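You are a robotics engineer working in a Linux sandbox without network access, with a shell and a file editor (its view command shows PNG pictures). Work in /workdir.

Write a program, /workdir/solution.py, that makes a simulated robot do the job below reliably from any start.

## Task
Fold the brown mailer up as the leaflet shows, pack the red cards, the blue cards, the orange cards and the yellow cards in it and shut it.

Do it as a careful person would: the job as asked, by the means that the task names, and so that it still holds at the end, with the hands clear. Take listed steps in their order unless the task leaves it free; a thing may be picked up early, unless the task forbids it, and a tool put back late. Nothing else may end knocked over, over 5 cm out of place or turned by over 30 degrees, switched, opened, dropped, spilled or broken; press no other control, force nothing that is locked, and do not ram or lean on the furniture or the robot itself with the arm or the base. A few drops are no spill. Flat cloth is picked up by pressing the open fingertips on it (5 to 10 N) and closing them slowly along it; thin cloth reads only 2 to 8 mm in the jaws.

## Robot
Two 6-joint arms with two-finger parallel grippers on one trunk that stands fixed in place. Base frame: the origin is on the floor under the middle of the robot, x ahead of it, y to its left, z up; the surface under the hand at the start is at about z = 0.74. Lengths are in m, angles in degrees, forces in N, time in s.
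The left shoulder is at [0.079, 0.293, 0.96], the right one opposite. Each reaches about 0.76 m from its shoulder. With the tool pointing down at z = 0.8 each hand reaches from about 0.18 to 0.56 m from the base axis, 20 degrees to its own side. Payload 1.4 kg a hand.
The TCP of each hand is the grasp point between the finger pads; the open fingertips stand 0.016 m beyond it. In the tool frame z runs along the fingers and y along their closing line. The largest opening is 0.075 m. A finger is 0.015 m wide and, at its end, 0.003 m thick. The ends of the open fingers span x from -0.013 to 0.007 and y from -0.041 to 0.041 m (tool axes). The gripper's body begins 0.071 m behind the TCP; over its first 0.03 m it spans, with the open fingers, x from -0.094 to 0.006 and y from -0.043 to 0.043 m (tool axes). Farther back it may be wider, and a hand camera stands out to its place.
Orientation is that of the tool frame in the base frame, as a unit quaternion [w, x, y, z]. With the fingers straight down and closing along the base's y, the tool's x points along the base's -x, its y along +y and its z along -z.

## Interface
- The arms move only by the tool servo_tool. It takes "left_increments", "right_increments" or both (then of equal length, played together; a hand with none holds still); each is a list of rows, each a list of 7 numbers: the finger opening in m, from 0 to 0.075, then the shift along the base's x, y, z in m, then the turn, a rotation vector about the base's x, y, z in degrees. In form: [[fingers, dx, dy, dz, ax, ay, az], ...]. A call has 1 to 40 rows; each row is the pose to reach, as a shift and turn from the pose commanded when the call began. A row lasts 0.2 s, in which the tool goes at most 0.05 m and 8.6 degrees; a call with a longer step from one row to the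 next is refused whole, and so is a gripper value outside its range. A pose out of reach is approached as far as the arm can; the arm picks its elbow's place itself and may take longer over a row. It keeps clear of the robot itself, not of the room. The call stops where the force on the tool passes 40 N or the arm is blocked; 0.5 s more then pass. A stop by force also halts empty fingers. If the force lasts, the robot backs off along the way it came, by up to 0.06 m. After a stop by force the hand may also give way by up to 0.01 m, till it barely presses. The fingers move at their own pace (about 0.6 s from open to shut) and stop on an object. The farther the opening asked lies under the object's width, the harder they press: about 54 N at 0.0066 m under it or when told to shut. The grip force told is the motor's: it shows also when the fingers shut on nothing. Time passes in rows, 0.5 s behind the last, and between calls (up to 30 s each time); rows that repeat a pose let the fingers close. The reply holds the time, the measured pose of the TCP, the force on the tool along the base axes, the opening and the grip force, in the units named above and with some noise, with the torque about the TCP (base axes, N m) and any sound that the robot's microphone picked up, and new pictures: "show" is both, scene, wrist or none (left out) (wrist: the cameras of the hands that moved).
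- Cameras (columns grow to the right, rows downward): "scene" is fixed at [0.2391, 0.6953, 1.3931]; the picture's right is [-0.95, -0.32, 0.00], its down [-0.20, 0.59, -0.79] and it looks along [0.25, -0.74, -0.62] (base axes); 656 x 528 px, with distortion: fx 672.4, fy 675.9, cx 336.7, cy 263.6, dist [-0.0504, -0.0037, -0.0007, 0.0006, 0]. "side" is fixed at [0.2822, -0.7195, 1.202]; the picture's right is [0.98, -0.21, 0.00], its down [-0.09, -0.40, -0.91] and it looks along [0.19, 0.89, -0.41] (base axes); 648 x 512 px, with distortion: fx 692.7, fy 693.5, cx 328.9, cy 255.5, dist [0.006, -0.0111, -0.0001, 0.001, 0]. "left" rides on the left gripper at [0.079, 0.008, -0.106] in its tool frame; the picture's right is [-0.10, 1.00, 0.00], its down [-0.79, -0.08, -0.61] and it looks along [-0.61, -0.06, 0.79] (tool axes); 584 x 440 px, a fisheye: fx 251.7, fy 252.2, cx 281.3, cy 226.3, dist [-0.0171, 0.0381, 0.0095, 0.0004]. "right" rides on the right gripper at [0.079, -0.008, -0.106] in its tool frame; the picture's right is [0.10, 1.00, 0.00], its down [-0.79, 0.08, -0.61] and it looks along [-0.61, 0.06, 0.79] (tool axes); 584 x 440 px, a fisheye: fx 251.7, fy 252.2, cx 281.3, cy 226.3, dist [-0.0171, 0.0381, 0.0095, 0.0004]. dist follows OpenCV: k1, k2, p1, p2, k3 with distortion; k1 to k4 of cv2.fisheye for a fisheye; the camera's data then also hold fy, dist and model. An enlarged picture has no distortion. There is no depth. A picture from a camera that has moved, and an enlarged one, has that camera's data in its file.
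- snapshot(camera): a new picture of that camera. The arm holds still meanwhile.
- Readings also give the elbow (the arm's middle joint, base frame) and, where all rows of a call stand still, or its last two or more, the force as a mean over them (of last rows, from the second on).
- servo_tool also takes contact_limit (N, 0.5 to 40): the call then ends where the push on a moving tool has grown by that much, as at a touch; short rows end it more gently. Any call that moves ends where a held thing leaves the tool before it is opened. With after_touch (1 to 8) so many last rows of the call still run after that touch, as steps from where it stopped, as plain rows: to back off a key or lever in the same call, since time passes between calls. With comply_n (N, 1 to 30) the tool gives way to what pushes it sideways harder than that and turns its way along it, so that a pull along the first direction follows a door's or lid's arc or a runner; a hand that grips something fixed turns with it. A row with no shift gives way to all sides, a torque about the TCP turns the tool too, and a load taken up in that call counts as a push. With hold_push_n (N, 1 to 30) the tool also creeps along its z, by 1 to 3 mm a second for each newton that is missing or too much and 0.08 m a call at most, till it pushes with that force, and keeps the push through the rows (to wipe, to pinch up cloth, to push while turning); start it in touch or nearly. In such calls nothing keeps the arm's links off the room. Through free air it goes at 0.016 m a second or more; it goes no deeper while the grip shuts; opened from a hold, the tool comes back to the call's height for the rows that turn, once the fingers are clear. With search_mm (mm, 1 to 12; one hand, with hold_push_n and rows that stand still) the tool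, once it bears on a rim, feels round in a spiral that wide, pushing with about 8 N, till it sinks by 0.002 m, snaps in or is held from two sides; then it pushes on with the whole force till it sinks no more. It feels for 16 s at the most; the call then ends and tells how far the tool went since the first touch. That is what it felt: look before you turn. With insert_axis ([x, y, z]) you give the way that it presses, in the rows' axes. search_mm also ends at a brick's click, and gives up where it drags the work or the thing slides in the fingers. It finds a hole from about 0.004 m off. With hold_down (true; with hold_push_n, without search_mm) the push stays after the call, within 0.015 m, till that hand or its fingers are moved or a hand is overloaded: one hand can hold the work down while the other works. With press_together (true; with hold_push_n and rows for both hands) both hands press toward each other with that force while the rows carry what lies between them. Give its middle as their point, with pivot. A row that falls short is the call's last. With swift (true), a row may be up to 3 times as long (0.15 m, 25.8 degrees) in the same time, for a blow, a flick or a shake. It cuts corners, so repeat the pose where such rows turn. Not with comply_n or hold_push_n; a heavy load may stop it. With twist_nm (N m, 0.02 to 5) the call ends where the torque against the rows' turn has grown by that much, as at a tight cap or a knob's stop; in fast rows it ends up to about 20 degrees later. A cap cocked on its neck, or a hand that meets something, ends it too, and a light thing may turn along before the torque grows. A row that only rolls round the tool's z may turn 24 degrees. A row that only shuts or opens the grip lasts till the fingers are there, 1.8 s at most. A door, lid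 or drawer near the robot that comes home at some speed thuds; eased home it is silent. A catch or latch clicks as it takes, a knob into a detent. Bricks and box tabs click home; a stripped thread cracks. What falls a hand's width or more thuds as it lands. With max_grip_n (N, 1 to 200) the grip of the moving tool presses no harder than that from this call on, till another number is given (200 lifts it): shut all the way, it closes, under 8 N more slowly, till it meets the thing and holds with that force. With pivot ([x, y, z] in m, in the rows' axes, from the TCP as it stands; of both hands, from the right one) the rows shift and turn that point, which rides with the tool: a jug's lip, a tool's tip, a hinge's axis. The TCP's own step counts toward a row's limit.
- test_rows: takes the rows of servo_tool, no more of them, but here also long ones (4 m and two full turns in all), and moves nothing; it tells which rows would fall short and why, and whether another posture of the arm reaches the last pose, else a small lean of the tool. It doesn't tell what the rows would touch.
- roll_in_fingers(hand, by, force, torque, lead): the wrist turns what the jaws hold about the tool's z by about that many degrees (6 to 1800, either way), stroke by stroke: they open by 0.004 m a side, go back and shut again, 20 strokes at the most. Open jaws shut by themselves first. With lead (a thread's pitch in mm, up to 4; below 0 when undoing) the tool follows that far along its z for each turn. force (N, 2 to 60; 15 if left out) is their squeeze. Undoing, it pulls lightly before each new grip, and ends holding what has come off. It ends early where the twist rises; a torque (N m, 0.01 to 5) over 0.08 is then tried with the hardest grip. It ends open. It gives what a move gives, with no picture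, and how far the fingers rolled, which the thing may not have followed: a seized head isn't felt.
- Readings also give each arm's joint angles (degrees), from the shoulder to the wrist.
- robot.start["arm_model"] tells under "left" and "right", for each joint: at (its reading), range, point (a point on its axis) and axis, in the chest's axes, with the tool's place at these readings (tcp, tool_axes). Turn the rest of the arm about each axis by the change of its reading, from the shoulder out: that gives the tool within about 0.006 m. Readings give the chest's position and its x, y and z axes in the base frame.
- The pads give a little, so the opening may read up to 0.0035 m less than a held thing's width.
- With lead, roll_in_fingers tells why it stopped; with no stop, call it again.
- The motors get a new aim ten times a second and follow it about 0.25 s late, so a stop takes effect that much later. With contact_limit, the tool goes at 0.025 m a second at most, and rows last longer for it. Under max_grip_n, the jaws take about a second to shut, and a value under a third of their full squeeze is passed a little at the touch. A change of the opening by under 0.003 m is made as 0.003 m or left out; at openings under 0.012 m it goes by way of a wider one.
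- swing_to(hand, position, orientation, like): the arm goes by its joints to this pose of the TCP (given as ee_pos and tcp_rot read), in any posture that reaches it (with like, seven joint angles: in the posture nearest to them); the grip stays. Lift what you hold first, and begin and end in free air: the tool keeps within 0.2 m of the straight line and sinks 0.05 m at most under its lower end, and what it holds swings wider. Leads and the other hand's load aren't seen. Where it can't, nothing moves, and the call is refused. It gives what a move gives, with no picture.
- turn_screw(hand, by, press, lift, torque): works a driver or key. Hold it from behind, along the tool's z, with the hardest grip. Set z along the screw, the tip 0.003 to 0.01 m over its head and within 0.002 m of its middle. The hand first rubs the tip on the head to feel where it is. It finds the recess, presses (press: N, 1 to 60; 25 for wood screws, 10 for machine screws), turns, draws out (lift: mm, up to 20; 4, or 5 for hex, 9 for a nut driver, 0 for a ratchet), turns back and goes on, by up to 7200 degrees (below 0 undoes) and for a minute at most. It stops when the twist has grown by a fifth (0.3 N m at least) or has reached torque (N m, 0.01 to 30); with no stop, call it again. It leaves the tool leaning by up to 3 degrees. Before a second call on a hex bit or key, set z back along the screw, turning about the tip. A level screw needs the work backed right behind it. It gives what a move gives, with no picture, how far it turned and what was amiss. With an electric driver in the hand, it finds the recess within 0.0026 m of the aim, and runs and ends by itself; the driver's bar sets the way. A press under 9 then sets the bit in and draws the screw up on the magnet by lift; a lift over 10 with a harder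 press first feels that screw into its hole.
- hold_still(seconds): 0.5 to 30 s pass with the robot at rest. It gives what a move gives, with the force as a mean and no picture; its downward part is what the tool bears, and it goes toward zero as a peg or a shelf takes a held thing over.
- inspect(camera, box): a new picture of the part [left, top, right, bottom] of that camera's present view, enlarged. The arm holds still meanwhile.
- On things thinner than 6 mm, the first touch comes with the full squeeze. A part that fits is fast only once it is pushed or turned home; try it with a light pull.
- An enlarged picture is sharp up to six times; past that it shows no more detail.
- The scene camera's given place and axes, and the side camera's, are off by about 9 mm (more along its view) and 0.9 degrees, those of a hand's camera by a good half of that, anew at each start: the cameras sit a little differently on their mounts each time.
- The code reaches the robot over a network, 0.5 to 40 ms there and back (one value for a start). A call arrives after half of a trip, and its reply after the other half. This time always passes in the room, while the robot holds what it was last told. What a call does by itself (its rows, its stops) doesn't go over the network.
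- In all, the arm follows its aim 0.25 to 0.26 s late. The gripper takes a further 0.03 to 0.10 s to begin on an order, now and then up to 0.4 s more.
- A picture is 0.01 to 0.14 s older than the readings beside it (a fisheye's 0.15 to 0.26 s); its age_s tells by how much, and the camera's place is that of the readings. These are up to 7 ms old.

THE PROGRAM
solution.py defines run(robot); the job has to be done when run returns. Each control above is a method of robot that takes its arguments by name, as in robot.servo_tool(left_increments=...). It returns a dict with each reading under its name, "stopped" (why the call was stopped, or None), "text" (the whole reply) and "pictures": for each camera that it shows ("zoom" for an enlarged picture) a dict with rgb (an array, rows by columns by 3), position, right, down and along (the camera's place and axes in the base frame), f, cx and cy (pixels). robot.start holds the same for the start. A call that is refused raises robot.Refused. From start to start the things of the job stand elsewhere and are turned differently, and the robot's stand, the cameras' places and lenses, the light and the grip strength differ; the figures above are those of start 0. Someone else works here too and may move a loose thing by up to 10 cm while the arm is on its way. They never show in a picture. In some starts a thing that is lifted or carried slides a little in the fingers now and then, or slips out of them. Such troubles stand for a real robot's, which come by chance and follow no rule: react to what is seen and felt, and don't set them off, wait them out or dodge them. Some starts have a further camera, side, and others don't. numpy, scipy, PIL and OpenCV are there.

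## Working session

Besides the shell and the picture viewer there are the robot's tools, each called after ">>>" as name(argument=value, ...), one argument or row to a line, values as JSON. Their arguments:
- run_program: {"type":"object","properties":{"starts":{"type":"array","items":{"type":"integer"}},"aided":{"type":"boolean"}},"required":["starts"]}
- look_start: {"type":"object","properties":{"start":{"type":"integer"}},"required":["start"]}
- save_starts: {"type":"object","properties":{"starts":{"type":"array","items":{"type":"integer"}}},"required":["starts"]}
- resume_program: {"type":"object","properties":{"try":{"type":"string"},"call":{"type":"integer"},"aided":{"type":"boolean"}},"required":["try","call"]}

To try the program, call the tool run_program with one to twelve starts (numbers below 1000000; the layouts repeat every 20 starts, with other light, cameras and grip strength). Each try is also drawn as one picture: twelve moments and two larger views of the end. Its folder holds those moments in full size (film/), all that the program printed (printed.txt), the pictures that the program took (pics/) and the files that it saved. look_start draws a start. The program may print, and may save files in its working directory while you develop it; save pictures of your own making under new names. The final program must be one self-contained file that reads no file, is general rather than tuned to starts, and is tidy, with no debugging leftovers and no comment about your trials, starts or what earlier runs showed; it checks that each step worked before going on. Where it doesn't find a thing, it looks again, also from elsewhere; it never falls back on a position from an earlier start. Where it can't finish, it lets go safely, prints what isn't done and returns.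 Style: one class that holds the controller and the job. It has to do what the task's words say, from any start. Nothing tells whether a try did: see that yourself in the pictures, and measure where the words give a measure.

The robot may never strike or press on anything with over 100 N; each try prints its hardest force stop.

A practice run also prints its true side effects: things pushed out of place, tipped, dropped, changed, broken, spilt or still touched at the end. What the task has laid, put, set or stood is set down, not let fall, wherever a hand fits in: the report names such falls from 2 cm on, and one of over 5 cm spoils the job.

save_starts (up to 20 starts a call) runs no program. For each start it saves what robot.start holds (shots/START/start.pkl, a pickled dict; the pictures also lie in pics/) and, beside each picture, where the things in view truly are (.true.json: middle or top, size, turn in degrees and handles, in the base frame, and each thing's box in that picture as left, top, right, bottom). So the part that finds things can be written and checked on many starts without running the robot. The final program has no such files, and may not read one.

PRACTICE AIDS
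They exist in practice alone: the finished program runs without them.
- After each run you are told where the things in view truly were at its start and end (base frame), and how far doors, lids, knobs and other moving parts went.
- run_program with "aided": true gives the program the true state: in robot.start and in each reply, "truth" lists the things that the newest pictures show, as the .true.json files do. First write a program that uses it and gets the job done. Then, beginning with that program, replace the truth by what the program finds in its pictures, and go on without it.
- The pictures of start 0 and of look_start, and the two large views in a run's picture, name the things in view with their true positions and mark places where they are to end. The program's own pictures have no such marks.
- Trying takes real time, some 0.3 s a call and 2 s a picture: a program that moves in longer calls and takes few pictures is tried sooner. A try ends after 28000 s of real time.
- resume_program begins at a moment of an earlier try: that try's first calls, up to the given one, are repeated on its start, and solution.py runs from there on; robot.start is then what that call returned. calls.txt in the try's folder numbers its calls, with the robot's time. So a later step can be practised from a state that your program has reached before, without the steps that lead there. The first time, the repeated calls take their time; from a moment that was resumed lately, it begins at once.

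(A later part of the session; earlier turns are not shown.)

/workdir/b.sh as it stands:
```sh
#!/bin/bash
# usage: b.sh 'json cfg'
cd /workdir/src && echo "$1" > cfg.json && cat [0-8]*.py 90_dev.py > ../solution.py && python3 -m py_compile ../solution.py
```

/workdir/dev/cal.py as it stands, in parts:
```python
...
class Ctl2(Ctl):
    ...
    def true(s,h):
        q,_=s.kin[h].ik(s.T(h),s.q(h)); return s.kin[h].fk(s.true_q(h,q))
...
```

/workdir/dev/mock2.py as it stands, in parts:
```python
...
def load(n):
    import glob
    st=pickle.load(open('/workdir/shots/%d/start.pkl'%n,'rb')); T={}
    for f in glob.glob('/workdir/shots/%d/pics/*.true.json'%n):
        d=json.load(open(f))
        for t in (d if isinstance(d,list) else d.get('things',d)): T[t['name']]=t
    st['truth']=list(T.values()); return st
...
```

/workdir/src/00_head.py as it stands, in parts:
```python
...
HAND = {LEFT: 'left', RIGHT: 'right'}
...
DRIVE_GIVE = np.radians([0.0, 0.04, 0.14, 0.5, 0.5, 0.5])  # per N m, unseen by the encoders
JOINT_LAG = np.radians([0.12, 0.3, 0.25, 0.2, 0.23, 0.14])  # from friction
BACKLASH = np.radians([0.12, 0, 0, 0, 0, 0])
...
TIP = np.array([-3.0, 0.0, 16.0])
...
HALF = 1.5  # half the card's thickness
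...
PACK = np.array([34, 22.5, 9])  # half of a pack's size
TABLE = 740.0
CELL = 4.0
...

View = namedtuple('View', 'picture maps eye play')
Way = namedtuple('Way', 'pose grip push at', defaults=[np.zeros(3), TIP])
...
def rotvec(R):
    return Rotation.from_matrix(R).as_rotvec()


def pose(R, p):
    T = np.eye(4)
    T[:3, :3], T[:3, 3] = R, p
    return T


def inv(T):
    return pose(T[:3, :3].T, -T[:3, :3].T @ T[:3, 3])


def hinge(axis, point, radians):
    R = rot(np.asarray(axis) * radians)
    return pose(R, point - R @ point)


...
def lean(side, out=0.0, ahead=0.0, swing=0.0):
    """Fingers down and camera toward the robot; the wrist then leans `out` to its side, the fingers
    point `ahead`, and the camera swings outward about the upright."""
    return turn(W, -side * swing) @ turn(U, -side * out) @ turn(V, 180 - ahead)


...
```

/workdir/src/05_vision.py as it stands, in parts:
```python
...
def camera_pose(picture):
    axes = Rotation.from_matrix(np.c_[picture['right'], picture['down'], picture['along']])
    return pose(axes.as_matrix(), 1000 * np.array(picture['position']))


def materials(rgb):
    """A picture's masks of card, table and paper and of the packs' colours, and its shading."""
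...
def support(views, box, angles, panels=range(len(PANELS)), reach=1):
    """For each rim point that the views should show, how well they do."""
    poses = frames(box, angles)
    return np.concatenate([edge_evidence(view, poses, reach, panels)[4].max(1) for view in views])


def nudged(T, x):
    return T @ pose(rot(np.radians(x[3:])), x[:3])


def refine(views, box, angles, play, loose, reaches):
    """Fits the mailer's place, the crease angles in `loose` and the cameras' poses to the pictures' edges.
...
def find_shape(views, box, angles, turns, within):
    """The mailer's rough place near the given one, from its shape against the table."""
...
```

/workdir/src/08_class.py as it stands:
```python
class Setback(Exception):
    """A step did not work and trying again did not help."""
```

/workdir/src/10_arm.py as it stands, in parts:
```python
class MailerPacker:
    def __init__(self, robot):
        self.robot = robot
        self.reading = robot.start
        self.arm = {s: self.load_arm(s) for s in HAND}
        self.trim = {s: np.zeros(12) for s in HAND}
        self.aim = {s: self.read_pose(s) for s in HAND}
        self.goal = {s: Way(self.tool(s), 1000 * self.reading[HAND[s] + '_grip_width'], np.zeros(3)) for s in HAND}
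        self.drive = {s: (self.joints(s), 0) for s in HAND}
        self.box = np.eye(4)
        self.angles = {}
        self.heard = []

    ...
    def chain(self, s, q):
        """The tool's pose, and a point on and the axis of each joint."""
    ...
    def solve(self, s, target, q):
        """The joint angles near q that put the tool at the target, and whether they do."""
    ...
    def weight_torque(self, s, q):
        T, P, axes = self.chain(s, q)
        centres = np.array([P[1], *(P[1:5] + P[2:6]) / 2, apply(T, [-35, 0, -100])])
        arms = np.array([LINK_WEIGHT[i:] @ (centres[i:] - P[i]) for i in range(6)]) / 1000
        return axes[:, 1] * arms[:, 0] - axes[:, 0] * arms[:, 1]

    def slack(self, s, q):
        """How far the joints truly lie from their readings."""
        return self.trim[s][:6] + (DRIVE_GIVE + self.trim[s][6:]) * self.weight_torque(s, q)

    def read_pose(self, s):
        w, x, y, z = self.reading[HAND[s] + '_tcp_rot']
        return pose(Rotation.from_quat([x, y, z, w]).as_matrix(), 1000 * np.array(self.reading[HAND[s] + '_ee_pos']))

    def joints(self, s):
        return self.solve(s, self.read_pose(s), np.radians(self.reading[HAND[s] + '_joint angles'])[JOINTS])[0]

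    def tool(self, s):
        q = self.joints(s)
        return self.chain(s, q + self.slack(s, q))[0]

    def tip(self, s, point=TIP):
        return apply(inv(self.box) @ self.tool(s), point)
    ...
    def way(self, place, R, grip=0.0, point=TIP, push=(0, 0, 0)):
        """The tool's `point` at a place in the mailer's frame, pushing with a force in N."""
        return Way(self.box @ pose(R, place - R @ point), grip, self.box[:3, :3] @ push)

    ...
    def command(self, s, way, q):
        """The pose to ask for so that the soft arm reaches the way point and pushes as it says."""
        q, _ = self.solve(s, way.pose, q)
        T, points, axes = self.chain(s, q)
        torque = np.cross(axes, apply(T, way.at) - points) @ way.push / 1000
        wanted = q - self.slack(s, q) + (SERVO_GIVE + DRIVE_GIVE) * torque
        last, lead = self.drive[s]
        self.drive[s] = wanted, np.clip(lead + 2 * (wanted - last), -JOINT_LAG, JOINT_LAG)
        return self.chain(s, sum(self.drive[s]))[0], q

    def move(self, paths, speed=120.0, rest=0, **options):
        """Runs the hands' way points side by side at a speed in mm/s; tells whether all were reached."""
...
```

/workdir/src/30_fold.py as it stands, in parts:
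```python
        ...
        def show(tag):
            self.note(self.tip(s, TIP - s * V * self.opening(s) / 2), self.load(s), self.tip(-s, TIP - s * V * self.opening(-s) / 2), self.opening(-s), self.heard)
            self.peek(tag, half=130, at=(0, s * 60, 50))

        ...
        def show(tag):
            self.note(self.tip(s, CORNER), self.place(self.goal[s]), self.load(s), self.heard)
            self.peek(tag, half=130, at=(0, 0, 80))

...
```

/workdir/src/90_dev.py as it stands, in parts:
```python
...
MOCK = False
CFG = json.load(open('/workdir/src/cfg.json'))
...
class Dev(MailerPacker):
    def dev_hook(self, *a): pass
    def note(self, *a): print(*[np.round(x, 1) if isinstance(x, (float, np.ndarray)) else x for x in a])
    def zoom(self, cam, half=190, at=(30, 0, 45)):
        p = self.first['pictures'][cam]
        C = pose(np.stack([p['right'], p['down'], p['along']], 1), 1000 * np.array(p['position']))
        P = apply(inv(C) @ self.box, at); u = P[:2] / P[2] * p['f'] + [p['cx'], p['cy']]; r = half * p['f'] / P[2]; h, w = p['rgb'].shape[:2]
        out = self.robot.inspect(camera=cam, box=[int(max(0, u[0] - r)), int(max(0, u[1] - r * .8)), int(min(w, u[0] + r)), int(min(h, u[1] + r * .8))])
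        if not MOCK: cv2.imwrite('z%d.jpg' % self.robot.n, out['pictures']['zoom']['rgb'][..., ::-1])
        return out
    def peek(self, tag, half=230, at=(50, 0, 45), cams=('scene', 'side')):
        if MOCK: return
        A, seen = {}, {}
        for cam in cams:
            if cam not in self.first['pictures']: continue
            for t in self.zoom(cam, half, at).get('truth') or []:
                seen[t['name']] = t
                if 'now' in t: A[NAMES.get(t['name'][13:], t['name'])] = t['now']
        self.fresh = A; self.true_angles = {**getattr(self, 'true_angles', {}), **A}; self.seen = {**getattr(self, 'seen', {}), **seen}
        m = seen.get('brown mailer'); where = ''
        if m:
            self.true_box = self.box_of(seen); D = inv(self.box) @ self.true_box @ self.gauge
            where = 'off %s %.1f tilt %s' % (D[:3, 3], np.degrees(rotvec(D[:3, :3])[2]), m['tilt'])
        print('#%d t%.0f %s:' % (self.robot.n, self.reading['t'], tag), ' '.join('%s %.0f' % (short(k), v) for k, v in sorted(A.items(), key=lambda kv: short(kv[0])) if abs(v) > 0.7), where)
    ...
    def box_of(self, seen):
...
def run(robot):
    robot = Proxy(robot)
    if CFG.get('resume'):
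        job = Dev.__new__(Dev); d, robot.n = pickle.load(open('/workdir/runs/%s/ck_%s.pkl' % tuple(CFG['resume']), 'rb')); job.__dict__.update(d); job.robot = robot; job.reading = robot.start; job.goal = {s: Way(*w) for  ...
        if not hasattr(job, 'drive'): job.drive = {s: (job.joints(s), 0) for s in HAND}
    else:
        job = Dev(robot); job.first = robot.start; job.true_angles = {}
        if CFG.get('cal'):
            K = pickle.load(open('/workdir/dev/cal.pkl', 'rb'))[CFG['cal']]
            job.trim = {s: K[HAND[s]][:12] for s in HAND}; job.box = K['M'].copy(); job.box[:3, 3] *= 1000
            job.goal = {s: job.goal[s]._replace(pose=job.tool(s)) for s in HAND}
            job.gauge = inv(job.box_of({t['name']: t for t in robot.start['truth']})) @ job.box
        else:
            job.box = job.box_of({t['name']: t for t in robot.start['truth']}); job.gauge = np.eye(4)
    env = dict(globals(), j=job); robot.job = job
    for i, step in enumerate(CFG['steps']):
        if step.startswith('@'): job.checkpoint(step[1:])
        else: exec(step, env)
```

```bash
cd /workdir && cat tmp/v2.py; echo ------; cat tmp/v5.py 2>/dev/null | head -60; echo -----; cat tmp/c11.py; cat tmp/pk.py
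```

```text
import pickle,sys,time,glob,types
exec(''.join(open('/workdir/src/'+f).read() for f in ('00_head.py','05_vision.py','08_class.py','10_arm.py')) if 0 else open('/workdir/src/00_head.py').read()+open('/workdir/src/05_vision.py').read()+open('/workdir/src/08_class.py').read()+open('/workdir/src/10_arm.py').read())
np.set_printoptions(precision=2,suppress=True,linewidth=170)
res=pickle.load(open('/workdir/tmp/v1.pkl','rb')); rng=np.random.default_rng(0)
for st in res:
    D=pickle.load(open(f'/workdir/runs/004_start{st}/log.pkl','rb')); j=MailerPacker(types.SimpleNamespace(start=D['start'])); t=D['start']['truth'][0]
    M0=pose(turn(W,t['yaw']+90),[*1000*np.array(t['centre'][:2]),741.5]); F=[]; last={}
    for e in res[st]:
        if e['cam'] not in('left','right'): continue
        s=LEFT if e['cam']=='left' else RIGHT; j.reading=e['r']; q=j.joints(s); d=np.tanh((q-last.get(s,q))/0.02); last[s]=q
        if e['good']>150 and e['bad']<0.3*e['good']: F.append((s,q,d,j.weight_torque(s,q),inv(j.read_pose(s))@camera_pose(e['pic']),inv(e['X'])))
    def fit(sub,sag,back):
        sp=np.r_[20,20,3,np.tile(np.r_[np.radians([1,1,1,2,2,2]),sag*np.radians([0,.04,.08,.1,.1,.1]),4,4,5,.5,.5,.5],2)]
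        def err(x,F):
            x=x*sp; M=nudged(M0,np.r_[x[:2],0,0,0,x[2]]); out=[]
            for s,q,d,g,mount,eye in F:
                y=x[3:21] if s>0 else x[21:]
                T=nudged(j.chain(s,q+y[:6]+(DRIVE_GIVE+y[6:12])*g+back*d)[0]@mount,y[12:])@inv(mount)
                E=inv(M@eye@inv(mount))@T; out.append(np.r_[E[:3,3],3*np.degrees(rotvec(E[:3,:3]))])
            return np.array(out)
        x=least_squares(lambda x:np.r_[err(x,sub).ravel()/0.7,x],np.zeros(39),loss='soft_l1',f_scale=2).x
        return x*sp,err(x,F)
    B=np.radians([-.12,0,0,0,0,0])
    for sag,back in ((1,B),(0,B),(1,0*B)):
        t0=time.time(); x,e=fit(F,sag,back); print(st,len(F),'sag',sag,'back',back[0]!=0,'rms',np.sqrt((e**2).mean(0)),'box',x[:3],'%.1fs'%(time.time()-t0))
    for n in (8,8,12):
        sub=[f for s in HAND for f in [[g for g in F if g[0]==s][i] for i in rng.permutation(sum(g[0]==s for g in F))[:n]]]
        x2,e=fit(sub,1,B); print('   n',n,'rms',np.sqrt((e**2).mean(0)),'box',x2[:3],'mount diff',(x2-x)[[15,16,17,33,34,35]])
------
import sys; sys.argv=['x']; sys.path.insert(0,'/workdir/dev')
from mock2 import *
im=np.full((900,900,3),255,np.uint8); COL=dict(red=(0,0,220),orange=(0,130,255),yellow=(0,200,200),blue=(220,60,0),card=(60,90,130),table=(0,150,0)); br=[]; tiles=[]
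px=lambda a,b:(int(350+a*700),int(600-b*700))
for n in range(20):
    st=load(n); T={t['name']:t for t in st['truth']}; row=[]
    for cam,p in st['pictures'].items():
        v=View(p,materials(p['rgb']),camera_pose(p),(9,.9)); r,g,b=cv2.GaussianBlur(p['rgb'].astype(np.float32),(0,0),.7).transpose(2,0,1); A=(r-g)/(r+g+8); B=(g-b)/(g+b+8)
        d=json.load(open('/workdir/shots/%d/pics/000_%s.true.json'%(n,cam))); d={t['name']:t for t in (d if isinstance(d,list) else d.get('things',d))}
        for c in ('red','orange','yellow','blue'):
            if 'box' in d.get(c+' cards',{}):
                l,t,rr,bb=d[c+' cards']['box']; sl=np.s_[max(t,0):bb,max(l,0):rr]; k=v.maps[c][sl]>0
                if k.sum()>60:
                    er=cv2.erode(np.uint8(k),np.ones((2,2)))>0
                    for i in np.flatnonzero(er)[::max(1,er.sum()//12)]: cv2.circle(im,px(A[sl].ravel()[i],B[sl].ravel()[i]),1,COL[c],-1)
                    w=g[sl]>=np.percentile(np.minimum(g,b)[sl],97); w=np.minimum(g,b)[sl]>=np.percentile(np.minimum(g,b)[sl],95)
                    cv2.circle(im,px(np.median(A[sl][w]),np.median(B[sl][w])),2,(0,0,0),1); br.append((np.median(g[sl][w]),np.median(g[v.maps['table']>0])))
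        for c in ('card','table'):
            k=cv2.erode(v.maps[c],np.ones((9,9)))>0
            if c=='card':
                M=T['brown mailer']; box=pose(turn(W,M['yaw']+90),[*1000*np.array(M['centre'][:2]),741.5]); u=pixels(v,apply(box,[(a,b,0) for a in (-30,30,100,180) for b in (-40,40)]))
                for x,y in np.int32(u):
                    if 0<=x<r.shape[1] and 0<=y<r.shape[0] and r[y,x]>100: cv2.circle(im,px(A[y,x],B[y,x]),1,COL[c],-1)
            else:
                u=pixels(v,np.array([(x,y,740.) for x in (350,450,550) for y in (-250,-150,150,200,-500,-560)]))
                for x,y in np.int32(u):
                    if 0<=x<r.shape[1] and 0<=y<r.shape[0] and g[y,x]>r[y,x]+3: cv2.circle(im,px(A[y,x],B[y,x]),1,COL[c],-1)
for a in np.arange(-.4,.8,.1): cv2.line(im,px(a,-.4),px(a,.85),(200,200,200) if abs(a)>.01 else (0,0,0)); cv2.line(im,px(-.5,a),px(.8,a),(200,200,200) if abs(a)>.01 else (0,0,0))
cv2.imwrite('/workdir/tmp/m1.png',im); br=np.array(br); print(np.percentile(br,[2,10,50,90,98],axis=0))
-----
import sys; sys.argv=['x']; sys.path.insert(0,'/workdir/dev')
from mock2 import *
for n in range(20):
    T={t['name']:t for t in load(n)['truth']}; m=T.get('brown mailer')
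    print('%2d'%n,'M',np.round(1000*np.array(m['centre'][:2])).astype(int),'%4.0f'%(m['yaw']+90),' | '.join('%s %4d %4d %4.0f'%(c[0],*(1000*np.array(T[c+' cards']['centre'][:2])),T[c+' cards']['yaw']) if c+' cards' in T else c[0]+'   -            ' for c in ('red','orange','blue','yellow')), 'side' if 'side' in load(n)['pictures'] else '')
"""pk.py run cols scale call... : montage of the zooms taken at these call numbers"""
import sys,glob; sys.path.insert(0,'/workdir/tmp'); from mont import mont
run=glob.glob('/workdir/runs/%s*'%sys.argv[1])[0]
C=list(map(int,sys.argv[4:])); mont([run+'/z%d.jpg'%c for c in C],int(sys.argv[2]),'/workdir/tmp/m1.png',float(sys.argv[3]),C)
```

```bash
cd /workdir && cat tmp/mont.py; python3 tmp/c11.py; cat > tmp/v7.py <<'E'
import sys,time; ns=list(map(int,sys.argv[1:])); sys.argv=['x']; sys.path.insert(0,'/workdir/dev')
from mock2 import *
COL=dict(red=(0,0,220),orange=(0,130,255),yellow=(0,220,220),blue=(220,60,0),card=(60,90,130),table=(0,150,0),paper=(255,255,255))
rows=[]
for n in ns:
    st=load(n); p=st['pictures']['scene']; m=materials(p['rgb']); im=np.zeros_like(p['rgb'])
    for k,c in COL.items(): im[m[k]>0]=c
    rows.append(np.hstack([p['rgb'][...,::-1],im])[:500,:1280])
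cv2.imwrite('/workdir/tmp/m1.png',np.vstack(rows))
E
python3 tmp/v7.py 0 5
```

```text
import sys, cv2, numpy as np
def mont(files, cols, out, scale=1.0, labels=None):
    ims=[]
    for i,f in enumerate(files):
        im=cv2.imread(f) if isinstance(f,str) else f
        if im is None: im=np.zeros((100,100,3),np.uint8)
        if scale!=1: im=cv2.resize(im,None,fx=scale,fy=scale,interpolation=cv2.INTER_AREA)
        im=im.copy()
        if labels is not None: cv2.putText(im,str(labels[i]),(5,20),cv2.FONT_HERSHEY_SIMPLEX,0.6,(0,255,255),2)
        ims.append(im)
    h=max(i.shape[0] for i in ims); w=max(i.shape[1] for i in ims)
    rows=(len(ims)+cols-1)//cols
    M=np.zeros((rows*h,cols*w,3),np.uint8)
    for k,im in enumerate(ims):
        M[(k//cols)*h:(k//cols)*h+im.shape[0],(k%cols)*w:(k%cols)*w+im.shape[1]]=im
    cv2.imwrite(out,M)
if __name__=='__main__':
    mont(sys.argv[4:],int(sys.argv[2]),sys.argv[1],float(sys.argv[3]),[f.split('/')[-1][:-4] for f in sys.argv[4:]])
 0 M [287 -14]   23 r  475  251 -137 | o  603  170  -82 | b  504 -171  118 | y  604  -85   10 side
 1 M [238  -1]  -17 r  454  152   26 | o  562  211  115 | b  455 -247   -8 | y  541 -224   65 side
 2 M [369 -36]  -13 r  499  140    0 | o  571  119 -159 | b  459 -262   19 | y  593 -269  106 side
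 3 M [303 -45]   -8 r  448  149   -9 | o  575  106 -124 | b  426 -285  -38 | y  560 -302   21 side
 4 M [323 -71]   15 r  392  205  151 | o  581  177  144 | b  552 -226 -160 | y  477 -230    0 side
 5 M [296   5]    2 r  421  218    1 | o  586  201   42 | b  458 -214 -128 | y  581 -212  127 side
 6 M [275  29]   -3 r  435  255   -2 | o  548  232  -80 | b  390 -210  102 | y  532 -204   90 side
 7 M [251  -1]   -6 r  397  191  131 | o  536  184 -150 | b  539 -239   11 | y  403 -216  -94 side
 8 M [303  28]   -4 r  372  279   81 | o  527  233   88 | b  430 -209   -3 | y  503 -177  -23 side
 9 M [263 -31]   14 r  623  177  -34 | o  440  196  -88 | b  399 -230    0 | y  471 -219 -176 side
10 M [265  74]    2 r  388  308  -22 | o  500  298   39 | b  381 -149  -12 | y  553  -80 -168 side
11 M [397  70]   12 r  483  324  120 | o  629  314  -76 | b  544 -142  -18 | y  688  -86   73 side
12 M [414  23]   10 r  701  286 -153 | o  571  296   47 | b  578 -150 -139 | y  674 -137   44 side
13 M [257  38]    2 r  448  262   26 | o  552  206  173 | b  540 -140  -15 | y  422 -175   21 side
14 M [387 -12]   -1 r  493  213    0 | o  585  191   10 | b  595 -200    2 | y  673 -243  -17 side
15 M [242 133]   -2 r  399  290    0 | o  512  303  155 | b  432 -103   28 | y  576 -145   -7 side
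16 M [299 -17]   16 r  415  184  104 | o  685  132  140 | b  430 -307 -112 | y  593 -160  129 side
17 M [419  44]   25 r  534  314  -97 | o  699  310   88 | b  600 -123 -173 | y  720 -112  175 side
18 M [ 359 -143]   -1 r  512   86   16 | o  655    3   72 | b  488 -334  -45 | y  632 -323  176 side
19 M [326  60]  -23 r  569  189 -108 | o  704  225  -75 | b  342 -214  -77 | y  568 -185 -153 side
```

View /workdir/tmp/m1.png

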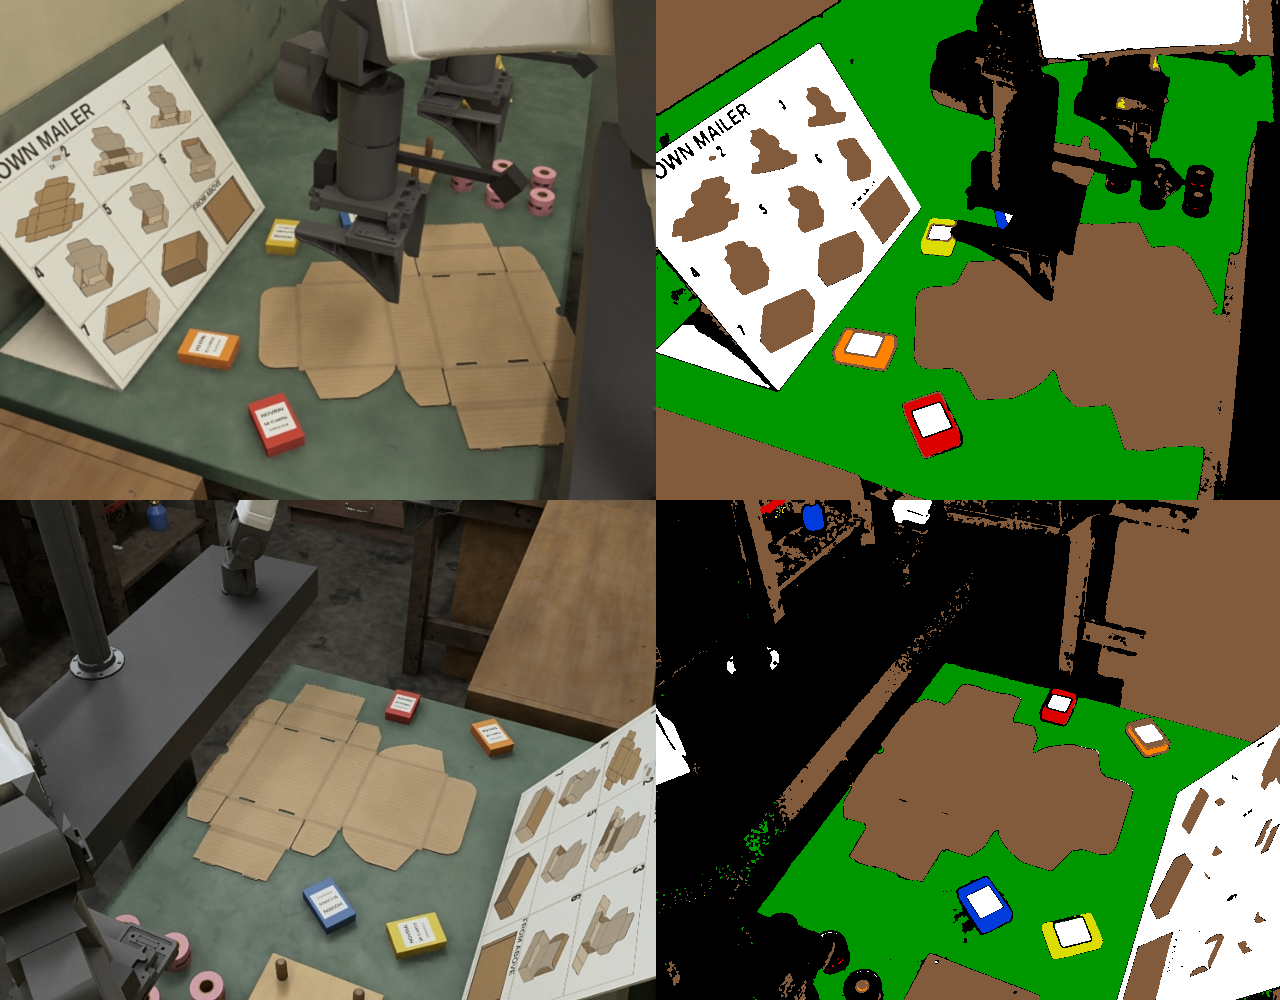

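```bash
cd /workdir && cat tmp/v1.py; echo ----; cat tmp/busy.py | head -40; echo; cat tmp/before.txt tmp/ears.txt tmp/built.txt; python3 - <<'E'
import pickle
s=pickle.load(open('/workdir/shots/3/start.pkl','rb'))
print(s.keys()); print({k:(v if k!='rgb' else v.shape) for k,v in s['pictures']['left'].items()})
print({k:(v if k!='rgb' else v.shape) for k,v in s['pictures']['scene'].items()})
import json
d=json.load(open('/workdir/shots/3/pics/000_scene.true.json'))
for t in d: 
    if 'mailer ' not in t['name']: print(t)
E
```

```text
import pickle,sys,time,glob
exec(open('/workdir/src/00_head.py').read()+open('/workdir/src/05_vision.py').read())
np.set_printoptions(precision=2,suppress=True,linewidth=170)
old=pickle.load(open('/workdir/tmp/a1.pkl','rb')); res={}
for s in (14,5,2):
    D=pickle.load(open(f'/workdir/runs/004_start{s}/log.pkl','rb')); t=D['start']['truth'][0]; out=[]; t0=time.time(); res[s]=[]
    for e,o in zip(D['log'],old[s]):
        p=e['pic']; v=View(p,materials(p['rgb']),camera_pose(p),(15,3))
        box=find_blank([v],t['yaw']+90+np.arange(-10,11,2.5))
        box,_,(v2,)=refine([v],box,{},(20,20,5),{},(16,12,8,6,4,3,2,2))
        sup=support([v2],box,{}); X=inv(v2.eye)@box; Xo=o['X'].copy(); Xo[:3,3]*=1000
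        d=X@inv(Xo); tip=np.array([0,0,140.]); out.append(np.r_[(sup>0.2).sum(),(sup<-0.15).sum(),o['n'],apply(d,tip)-tip,np.degrees(rotvec(d[:3,:3]))])
        res[s].append(dict(cam=e['cam'],X=X,r=e['r'],pic={k:v for k,v in p.items() if k!='rgb'},good=(sup>0.2).sum(),bad=(sup<-0.15).sum()))
    out=np.array(out); print(s,'%.2f s each'%((time.time()-t0)/len(out)),'median',np.median(out,0),'mad',np.median(np.abs(out-np.median(out,0)),0)[3:]); print(out[np.abs(out[:,3:6]).max(1)>2.5])
pickle.dump(res,open('/workdir/tmp/v1.pkl','wb'))
----
import sys; sys.argv=['x']; sys.path.insert(0,'/workdir/dev')
import mock2; from mock2 import *
S=4; H={}
def stamp(key,P,r):
    M=H.setdefault(key,np.full((200,220),200.0,np.float32))
    for (x,y,z),rr in zip(P,r):
        if z-rr-740>120: continue
        n=int(rr/S); i,j=int((800-x)/S),int((440-y)/S)
        for a in range(-n,n+1):
            for b in range(-n,n+1):
                d2=(a*a+b*b)*S*S
                if d2<=rr*rr and 0<=i+a<200 and 0<=j+b<220: M[i+a,j+b]=min(M[i+a,j+b],z-np.sqrt(rr*rr-d2)-740)
old=MailerPacker.command; key=['']; last={}
def command(self,s,way,q):
    out=old(self,s,way,q)
    if s not in last or np.abs(last[s]-way.pose)[:3,3].max()>4 or np.abs(last[s]-way.pose)[:3,:3].max()>0.04:
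        last[s]=way.pose; Hp=hand_points(round(way.grip)); stamp(key[0],apply(way.pose,Hp[:,:3]),Hp[:,3])
    return out
MailerPacker.command=command
G['key']=key; os.chdir('/workdir/tmp')
G['CFG'].clear(); G['CFG']['steps']=['j.box=pose(np.eye(3),[275,0,741.5])','key[0]="flap"','j.crease_flap(LEFT)','key[0]="wings"','j.crease_wing(RIGHT)','j.crease_wing(LEFT)','key[0]="walls"','j.crease_walls(0)','j.angles.update({("front ear",s):-26 for s in HAND})','key[0]="ears"','j.crease_ears()','key[0]="sides"','j.build_side(RIGHT,1)','j.build_side(LEFT,0)']
m=Mock(load(5),5)
with contextlib.redirect_stdout(io.StringIO()) as o: G['run'](m)
tiles=[]; H['all']=np.min(list(H.values()),0)
for k,M in H.items():
    M=cv2.erode(M,np.ones((3,3))); im=np.full(M.shape+(3,),255,np.uint8); im[M<65]=(200,255,255); im[M<44]=(0,200,255); im[M<26]=(0,0,255)
    im=cv2.resize(im,None,fx=2.5,fy=2.5,interpolation=0); f=2.5/S
    for x0 in (275,395):
        for n,p in PANELS.items():
            if x0==275 or n=='base' or n[0] in('outer','inner','top'): cv2.polylines(im,[np.int32([((440-v)*f,(800-x0-u)*f) for u,v in p.outline])],True,(90,90,90),1)
    for x in range(200,800,100): cv2.line(im,(0,int((800-x)*f)),(550,int((800-x)*f)),(255,180,100),1); cv2.putText(im,str(x),(0,int((800-x)*f)),0,0.4,(0,0,0))
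    for y in range(-400,401,100): cv2.line(im,(int((440-y)*f),0),(int((440-y)*f),500),(255,180,100),1)
    cv2.putText(im,k,(5,20),0,0.7,(0,0,0),2); tiles.append(im[40:430] if 0 else im[:430])
cv2.imwrite('/workdir/tmp/m1.png',np.vstack([np.hstack(tiles[i:i+3]) for i in (0,3)]))

j.box=pose(np.eye(3),[395,10,741.5]);j.angles.update({"flap":104,("wing",1):90,("wing",-1):104,"back":80,"lid":-72,"front":86,("back ear",1):-13,("back ear",-1):-13,("front ear",1):-10,("front ear",-1):-10,("inner",1):9,("inner",-1):9,("top",1):0,("top",-1):0});j.park(1,-1)
j.angles.update({(e,s):87 for e in ("back ear","front ear") for s in HAND})
exec(open("/workdir/tmp/before.txt").read()); j.angles.update({(e,s):82 for e in ("back ear","front ear") for s in HAND}); j.angles.update(back=64,front=88,lid=-69,flap=85)
exec(open("/workdir/tmp/before.txt").read()); j.angles.update({(e,s):90 for e in ("back ear","front ear","outer","top","inner") for s in HAND}); j.angles.update(back=88,front=88,lid=-75)
dict_keys(['stopped', 'text', 't', 'left_ee_pos', 'left_tcp_rot', 'left_wrist_force', 'left_ft_torque', 'left_grip_width', 'left_finger_force', 'left_joint angles', 'left_elbow', 'right_ee_pos', 'right_tcp_rot', 'right_wrist_force', 'right_ft_torque', 'right_grip_width', 'right_finger_force', 'right_joint angles', 'right_elbow', 'chest position', 'chest axes', 'pictures', 'arm_model'])
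{'position': array([0.2059, 0.4364, 1.0596]), 'right': array([0.0989, 0.9951, 0.0086]), 'down': array([ 0.7927, -0.084 ,  0.6038]), 'along': array([ 0.6015, -0.0529, -0.7971]), 'f': 251.7, 'cx': 281.3, 'cy': 226.3, 'fy': 252.2, 'dist': array([-0.0171,  0.0381,  0.0095,  0.0004]), 'model': 'fisheye', 'age_s': 0.231, 'rgb': (440, 584, 3)}
{'position': array([ 0.5858, -1.0375,  1.6482]), 'right': array([0.9738, 0.2274, 0.    ]), 'down': array([ 0.148 , -0.6336, -0.7594]), 'along': array([-0.1727,  0.7395, -0.6506]), 'f': 680.9, 'cx': 336.7, 'cy': 263.6, 'fy': 684.4, 'dist': array([-0.0504, -0.0037, -0.0007,  0.0006,  0.    ]), 'model': 'radial', 'age_s': 0.101, 'rgb': (528, 656, 3)}Traceback (most recent call last):
  File "<stdin>", line 8, in <module>
TypeError: string indices must be integers, not 'str'
```

View /workdir/tmp/lay.png

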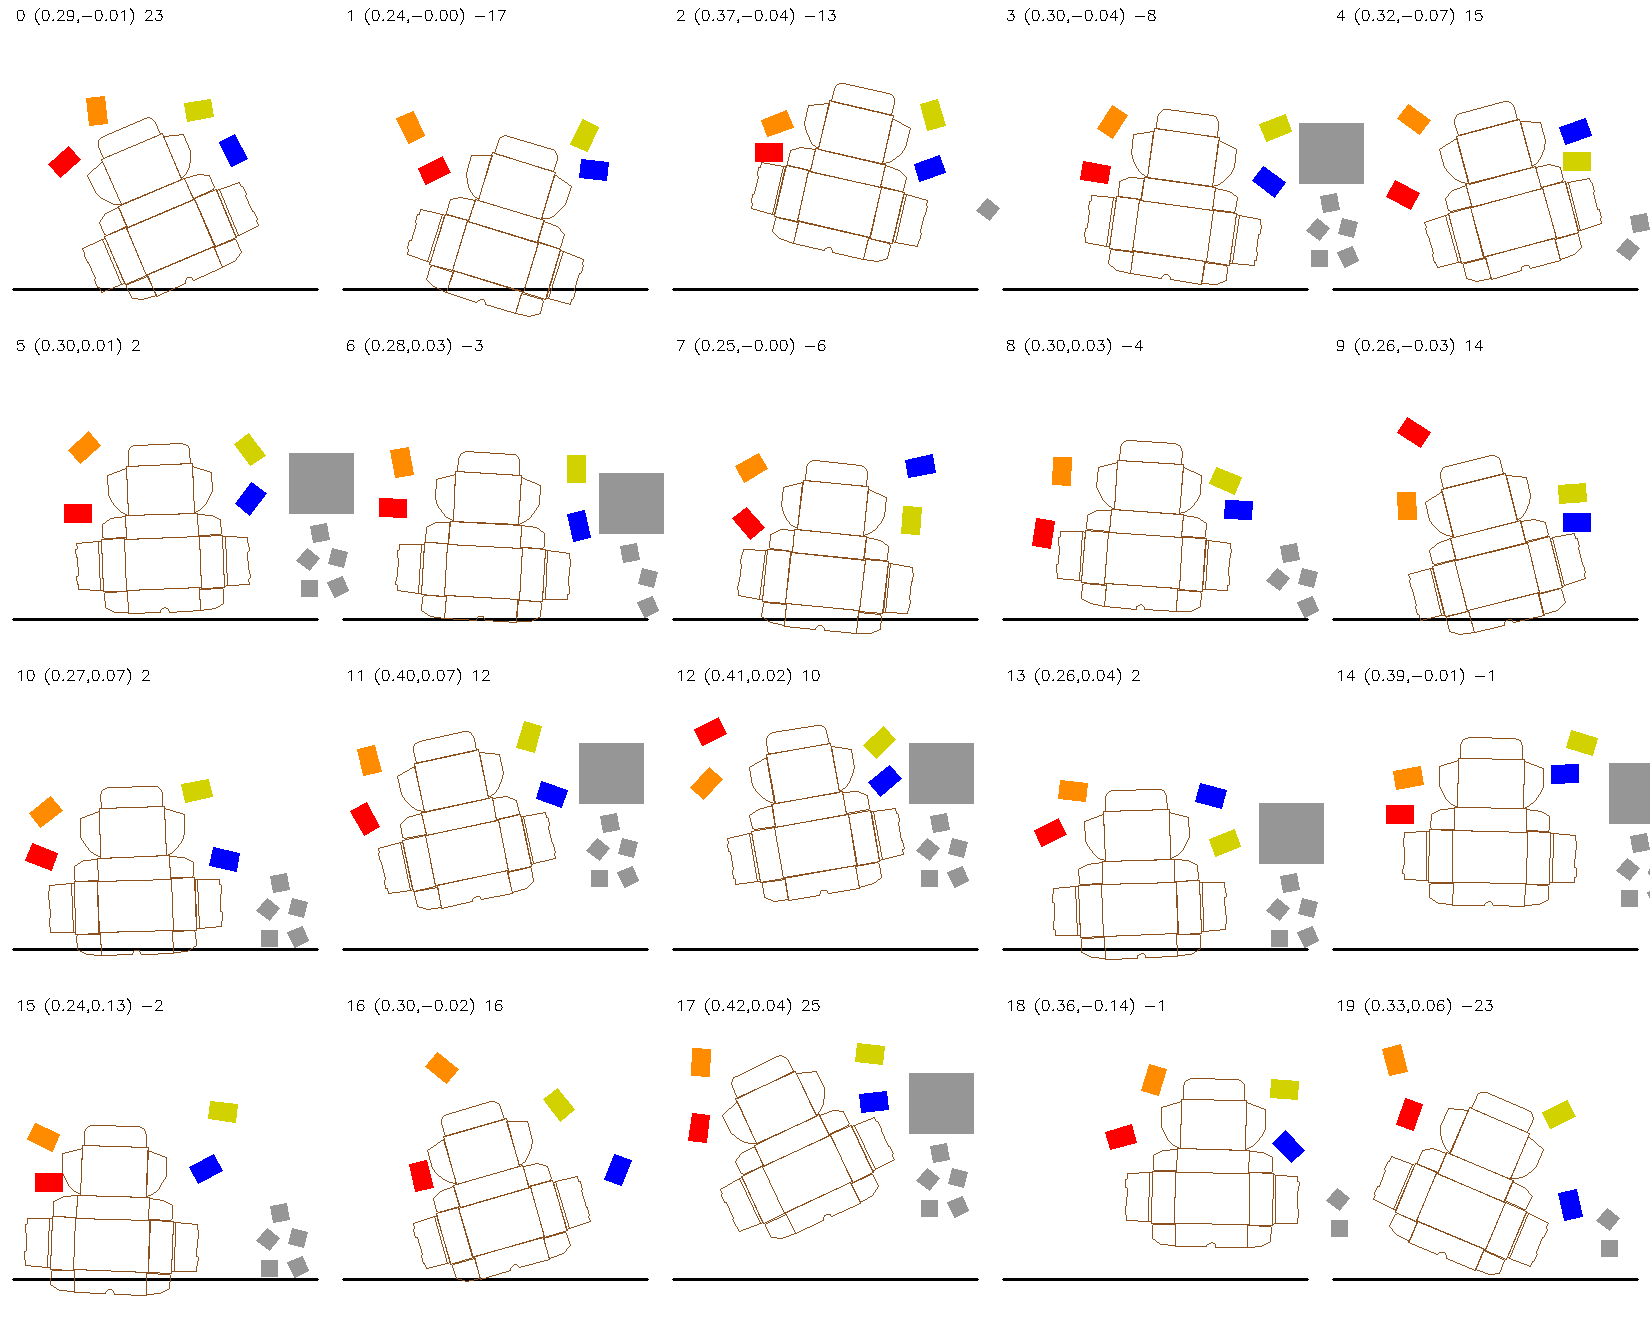

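```bash
cd /workdir && python3 - <<'E'
import re
p='src/08_class.py'; s=open(p).read()
p='src/10_arm.py'; s=open(p).read()
s=s.replace("""        self.trim = {s: np.zeros(12) for s in HAND}
""","""        self.mount = {s: inv(self.read_pose(s)) @ camera_pose(self.reading['pictures'][HAND[s]]) for s in HAND}
        self.trim = {s: np.zeros(12) for s in HAND}
        self.stand = np.eye(4)
""")
s=s.replace("""        self.drive = {s: (self.joints(s), 0) for s in HAND}""","""        self.drive = {s: (self.joints(s), np.zeros(6)) for s in HAND}""")
s=s.replace("""        return self.trim[s][:6] + (DRIVE_GIVE + self.trim[s][6:]) * self.weight_torque(s, q)""","""        return np.radians(self.trim[s][:6]) + DRIVE_GIVE * self.weight_torque(s, q)""")
s=s.replace("""        return self.chain(s, q + self.slack(s, q))[0]

    def tip""","""        return self.stand @ self.chain(s, q + self.slack(s, q))[0]

    def tip""")
s=s.replace("""        q, _ = self.solve(s, way.pose, q)
        T, points""","""        q, _ = self.solve(s, inv(self.stand) @ way.pose, q)
        T, points""")
open(p,'w').write(s)
p='src/00_head.py'; s=open(p).read()
s=s.replace("""View = namedtuple(""","""# Where a hand looks at the flat blank from: x, y, height, and how it leans out, ahead and swings.
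LOOKOUTS = [(360, 230, 130, 40, 10, 0), (400, 160, 110, 0, -25, -55), (290, 0, 130, -15, -15, -55),
            (290, -30, 160, 0, 42, 0), (290, 150, 160, -25, 42, 0), (360, 160, 110, 55, 42, 30),
            (330, 80, 110, 0, -25, 115), (480, 80, 160, -15, 5, 115), (380, 120, 140, 0, 20, 80),
            (440, 230, 110, -25, 42, 60), (440, 270, 170, 0, 15, 0), (300, 290, 170, 0, 5, 0)]

View = namedtuple(""")
open(p,'w').write(s)
E
cat > src/20_look.py <<'E'
    # ---- Seeing ----

    def posture(self, s):
        """The joint angles, with the gears' backlash on the side that they last moved from."""
        return self.joints(s) - BACKLASH * self.drive[s][1] / JOINT_LAG

    def eye(self, s, q):
        return nudged(self.stand @ self.chain(s, q + self.slack(s, q))[0] @ self.mount[s], self.trim[s][6:])

    def picture(self, camera):
        picture = self.robot.snapshot(camera=camera)['pictures'][camera]
        return View(picture, materials(picture['rgb']), camera_pose(picture), (9, 0.9))

    def view(self, s):
        return self.picture(HAND[s])._replace(eye=self.eye(s, self.posture(s)), play=(0.7, 0.2))

    def tour(self):
        """Takes each hand's camera round the lookouts; gives the hand, its posture and the view of each."""
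        middle, shots = np.clip(self.box[1, 3], -40, 40), []

        def lookout(s, x, y, height, *tilt):
            R = lean(s, *tilt)
            return Way(pose(R, [x, middle + s * y, TABLE + height] - R @ TIP), 75, np.zeros(3))

        self.move({s: lookout(s, *LOOKOUTS[-1]) for s in HAND})
        for s in HAND:
            for place in LOOKOUTS:
                self.move({s: lookout(s, *place)}, speed=160, rest=1)
                shots.append((s, self.posture(s), self.view(s)))
        return shots

    def fit_arms(self, sights):
        """Sets the joints' offsets, the cameras' mounts, the trunk's stand and the blank's place so that
        each posture puts its camera where its picture of the blank was taken from."""
        box, spread = self.box, np.r_[20, 20, 3, 5, 0.5, 0.5, np.tile([1, 1, 1, 2, 2, 2, 4, 4, 5, 0.5, 0.5, 0.5], 2)]

        def errors(x):
            y = x * spread
            self.box = nudged(box, [*y[:2], 0, 0, 0, y[2]])
            self.stand = hinge([*y[4:6], 0], np.array([380, 0, TABLE]), np.radians(1)) @ pose(np.eye(3), y[3] * W)
            self.trim = dict(zip(HAND, y[6:].reshape(2, 12)))
            gaps = [self.mount[s] @ inv(self.box @ seen) @ self.eye(s, q) @ inv(self.mount[s]) for s, q, seen in sights]
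            return np.r_[np.ravel([np.r_[D[:3, 3], 3 * np.degrees(rotvec(D[:3, :3]))] for D in gaps]) / 0.6, x]

        fit = least_squares(errors, np.zeros(len(spread)), loss='soft_l1', f_scale=2, max_nfev=15)
        return 0.6 * np.sqrt(np.mean(errors(fit.x)[:6 * len(sights)] ** 2))

    def sight(self, view, search):
        """The view with its camera where the flat blank's edges put it, or None if they do not show."""
        if search:
            seen = find_shape([view], self.box, {}, np.arange(-9, 10, 3), 60)
            view = view._replace(eye=self.box @ inv(seen) @ view.eye)
        view, = refine([view._replace(play=(15, 3))], self.box, {}, (0.01,) * 3, {}, REACHES if search else REACHES[2:])[2]
        evidence = support([view], self.box, {})
        return view if (evidence > 0.2).sum() > max(120, 3 * (evidence < -0.15).sum()) else None

    def calibrate(self):
        """The arms lie some degrees from their readings: measures that against the flat blank."""
        shots = self.tour()
        for search in (True, False):
            views = [self.sight(view._replace(eye=self.eye(s, q)), search) for s, q, view in shots]
            sights = [(s, q, inv(self.box) @ view.eye) for (s, q, _), view in zip(shots, views) if view]
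            error = self.fit_arms(sights)
            self.note('calibration', [sum(t[0] == s for t in sights) for s in HAND], error * 10)
        self.log('tour', [(s, q, view.picture) for s, q, view in shots])
        return [view._replace(eye=self.eye(s, q)) for s, q, view in shots]

    def find_blank(self):
        start = self.robot.start['pictures']
        views = [View(p, materials(p['rgb']), camera_pose(p), (9, 0.9)) for p in (start[c] for c in ('scene', 'side') if c in start)]
        self.box = find_shape(views, pose(np.eye(3), [330, 0, TABLE + HALF]), {}, np.arange(-45, 46, 3), 220)
        self.box = refine(views, self.box, {}, (10, 10, 3), {}, REACHES)[0]

E
sed -i 's/^TABLE = 740.0/REACHES = 16, 12, 8, 6, 4, 3, 2, 2  # pixels searched for an edge, round by round\nTABLE = 740.0/' src/00_head.py
python3 - <<'E'
p='/workdir/src/90_dev.py'; s=open(p).read()
s=s.replace("""    def dev_hook(self, *a): pass
""","""    def dev_hook(self, *a): pass
    def log(self, tag, data):
        if not MOCK: pickle.dump(data, open('log_%03d_%s.pkl' % (self.robot.n, tag), 'wb'))
    def set_gauge(self):
        if MOCK: return
        self.peek('gauge'); self.gauge = self.box @ inv(self.true_box); D = inv(self.true_box) @ self.box
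        print('gauge', D[:3, 3], '%.1f' % np.degrees(rotvec(D[:3, :3])[2]), 'stand', self.stand[2, 3], np.degrees(rotvec(self.stand[:3, :3])), '\\n', self.trim[1], '\\n', self.trim[-1])
    def calibrate(self):
        if MOCK: self.tour(); return []
        return super().calibrate()
""")
s=s.replace("self.true_box @ self.gauge","self.gauge @ self.true_box")
s=s[:s.index("        if CFG.get('cal'):")]+"""        job.box = job.box_of({t['name']: t for t in robot.start['truth']}); job.gauge = np.eye(4)
        job.log('start', robot.start)
"""+s[s.index("    env = dict(globals()"):]
open(p,'w').write(s)
E
./b.sh '{"steps":["j.calibrate()"]}' && python3 dev/mock2.py all 2>&1 | cut -c1-220 | head -50
```

```text
dry run done: 49 calls 62 s
```

```bash
cd /workdir && ./b.sh '{"steps":["j.find_blank()","j.calibrate()","j.set_gauge()"]}'
```

```text
(no output)
```

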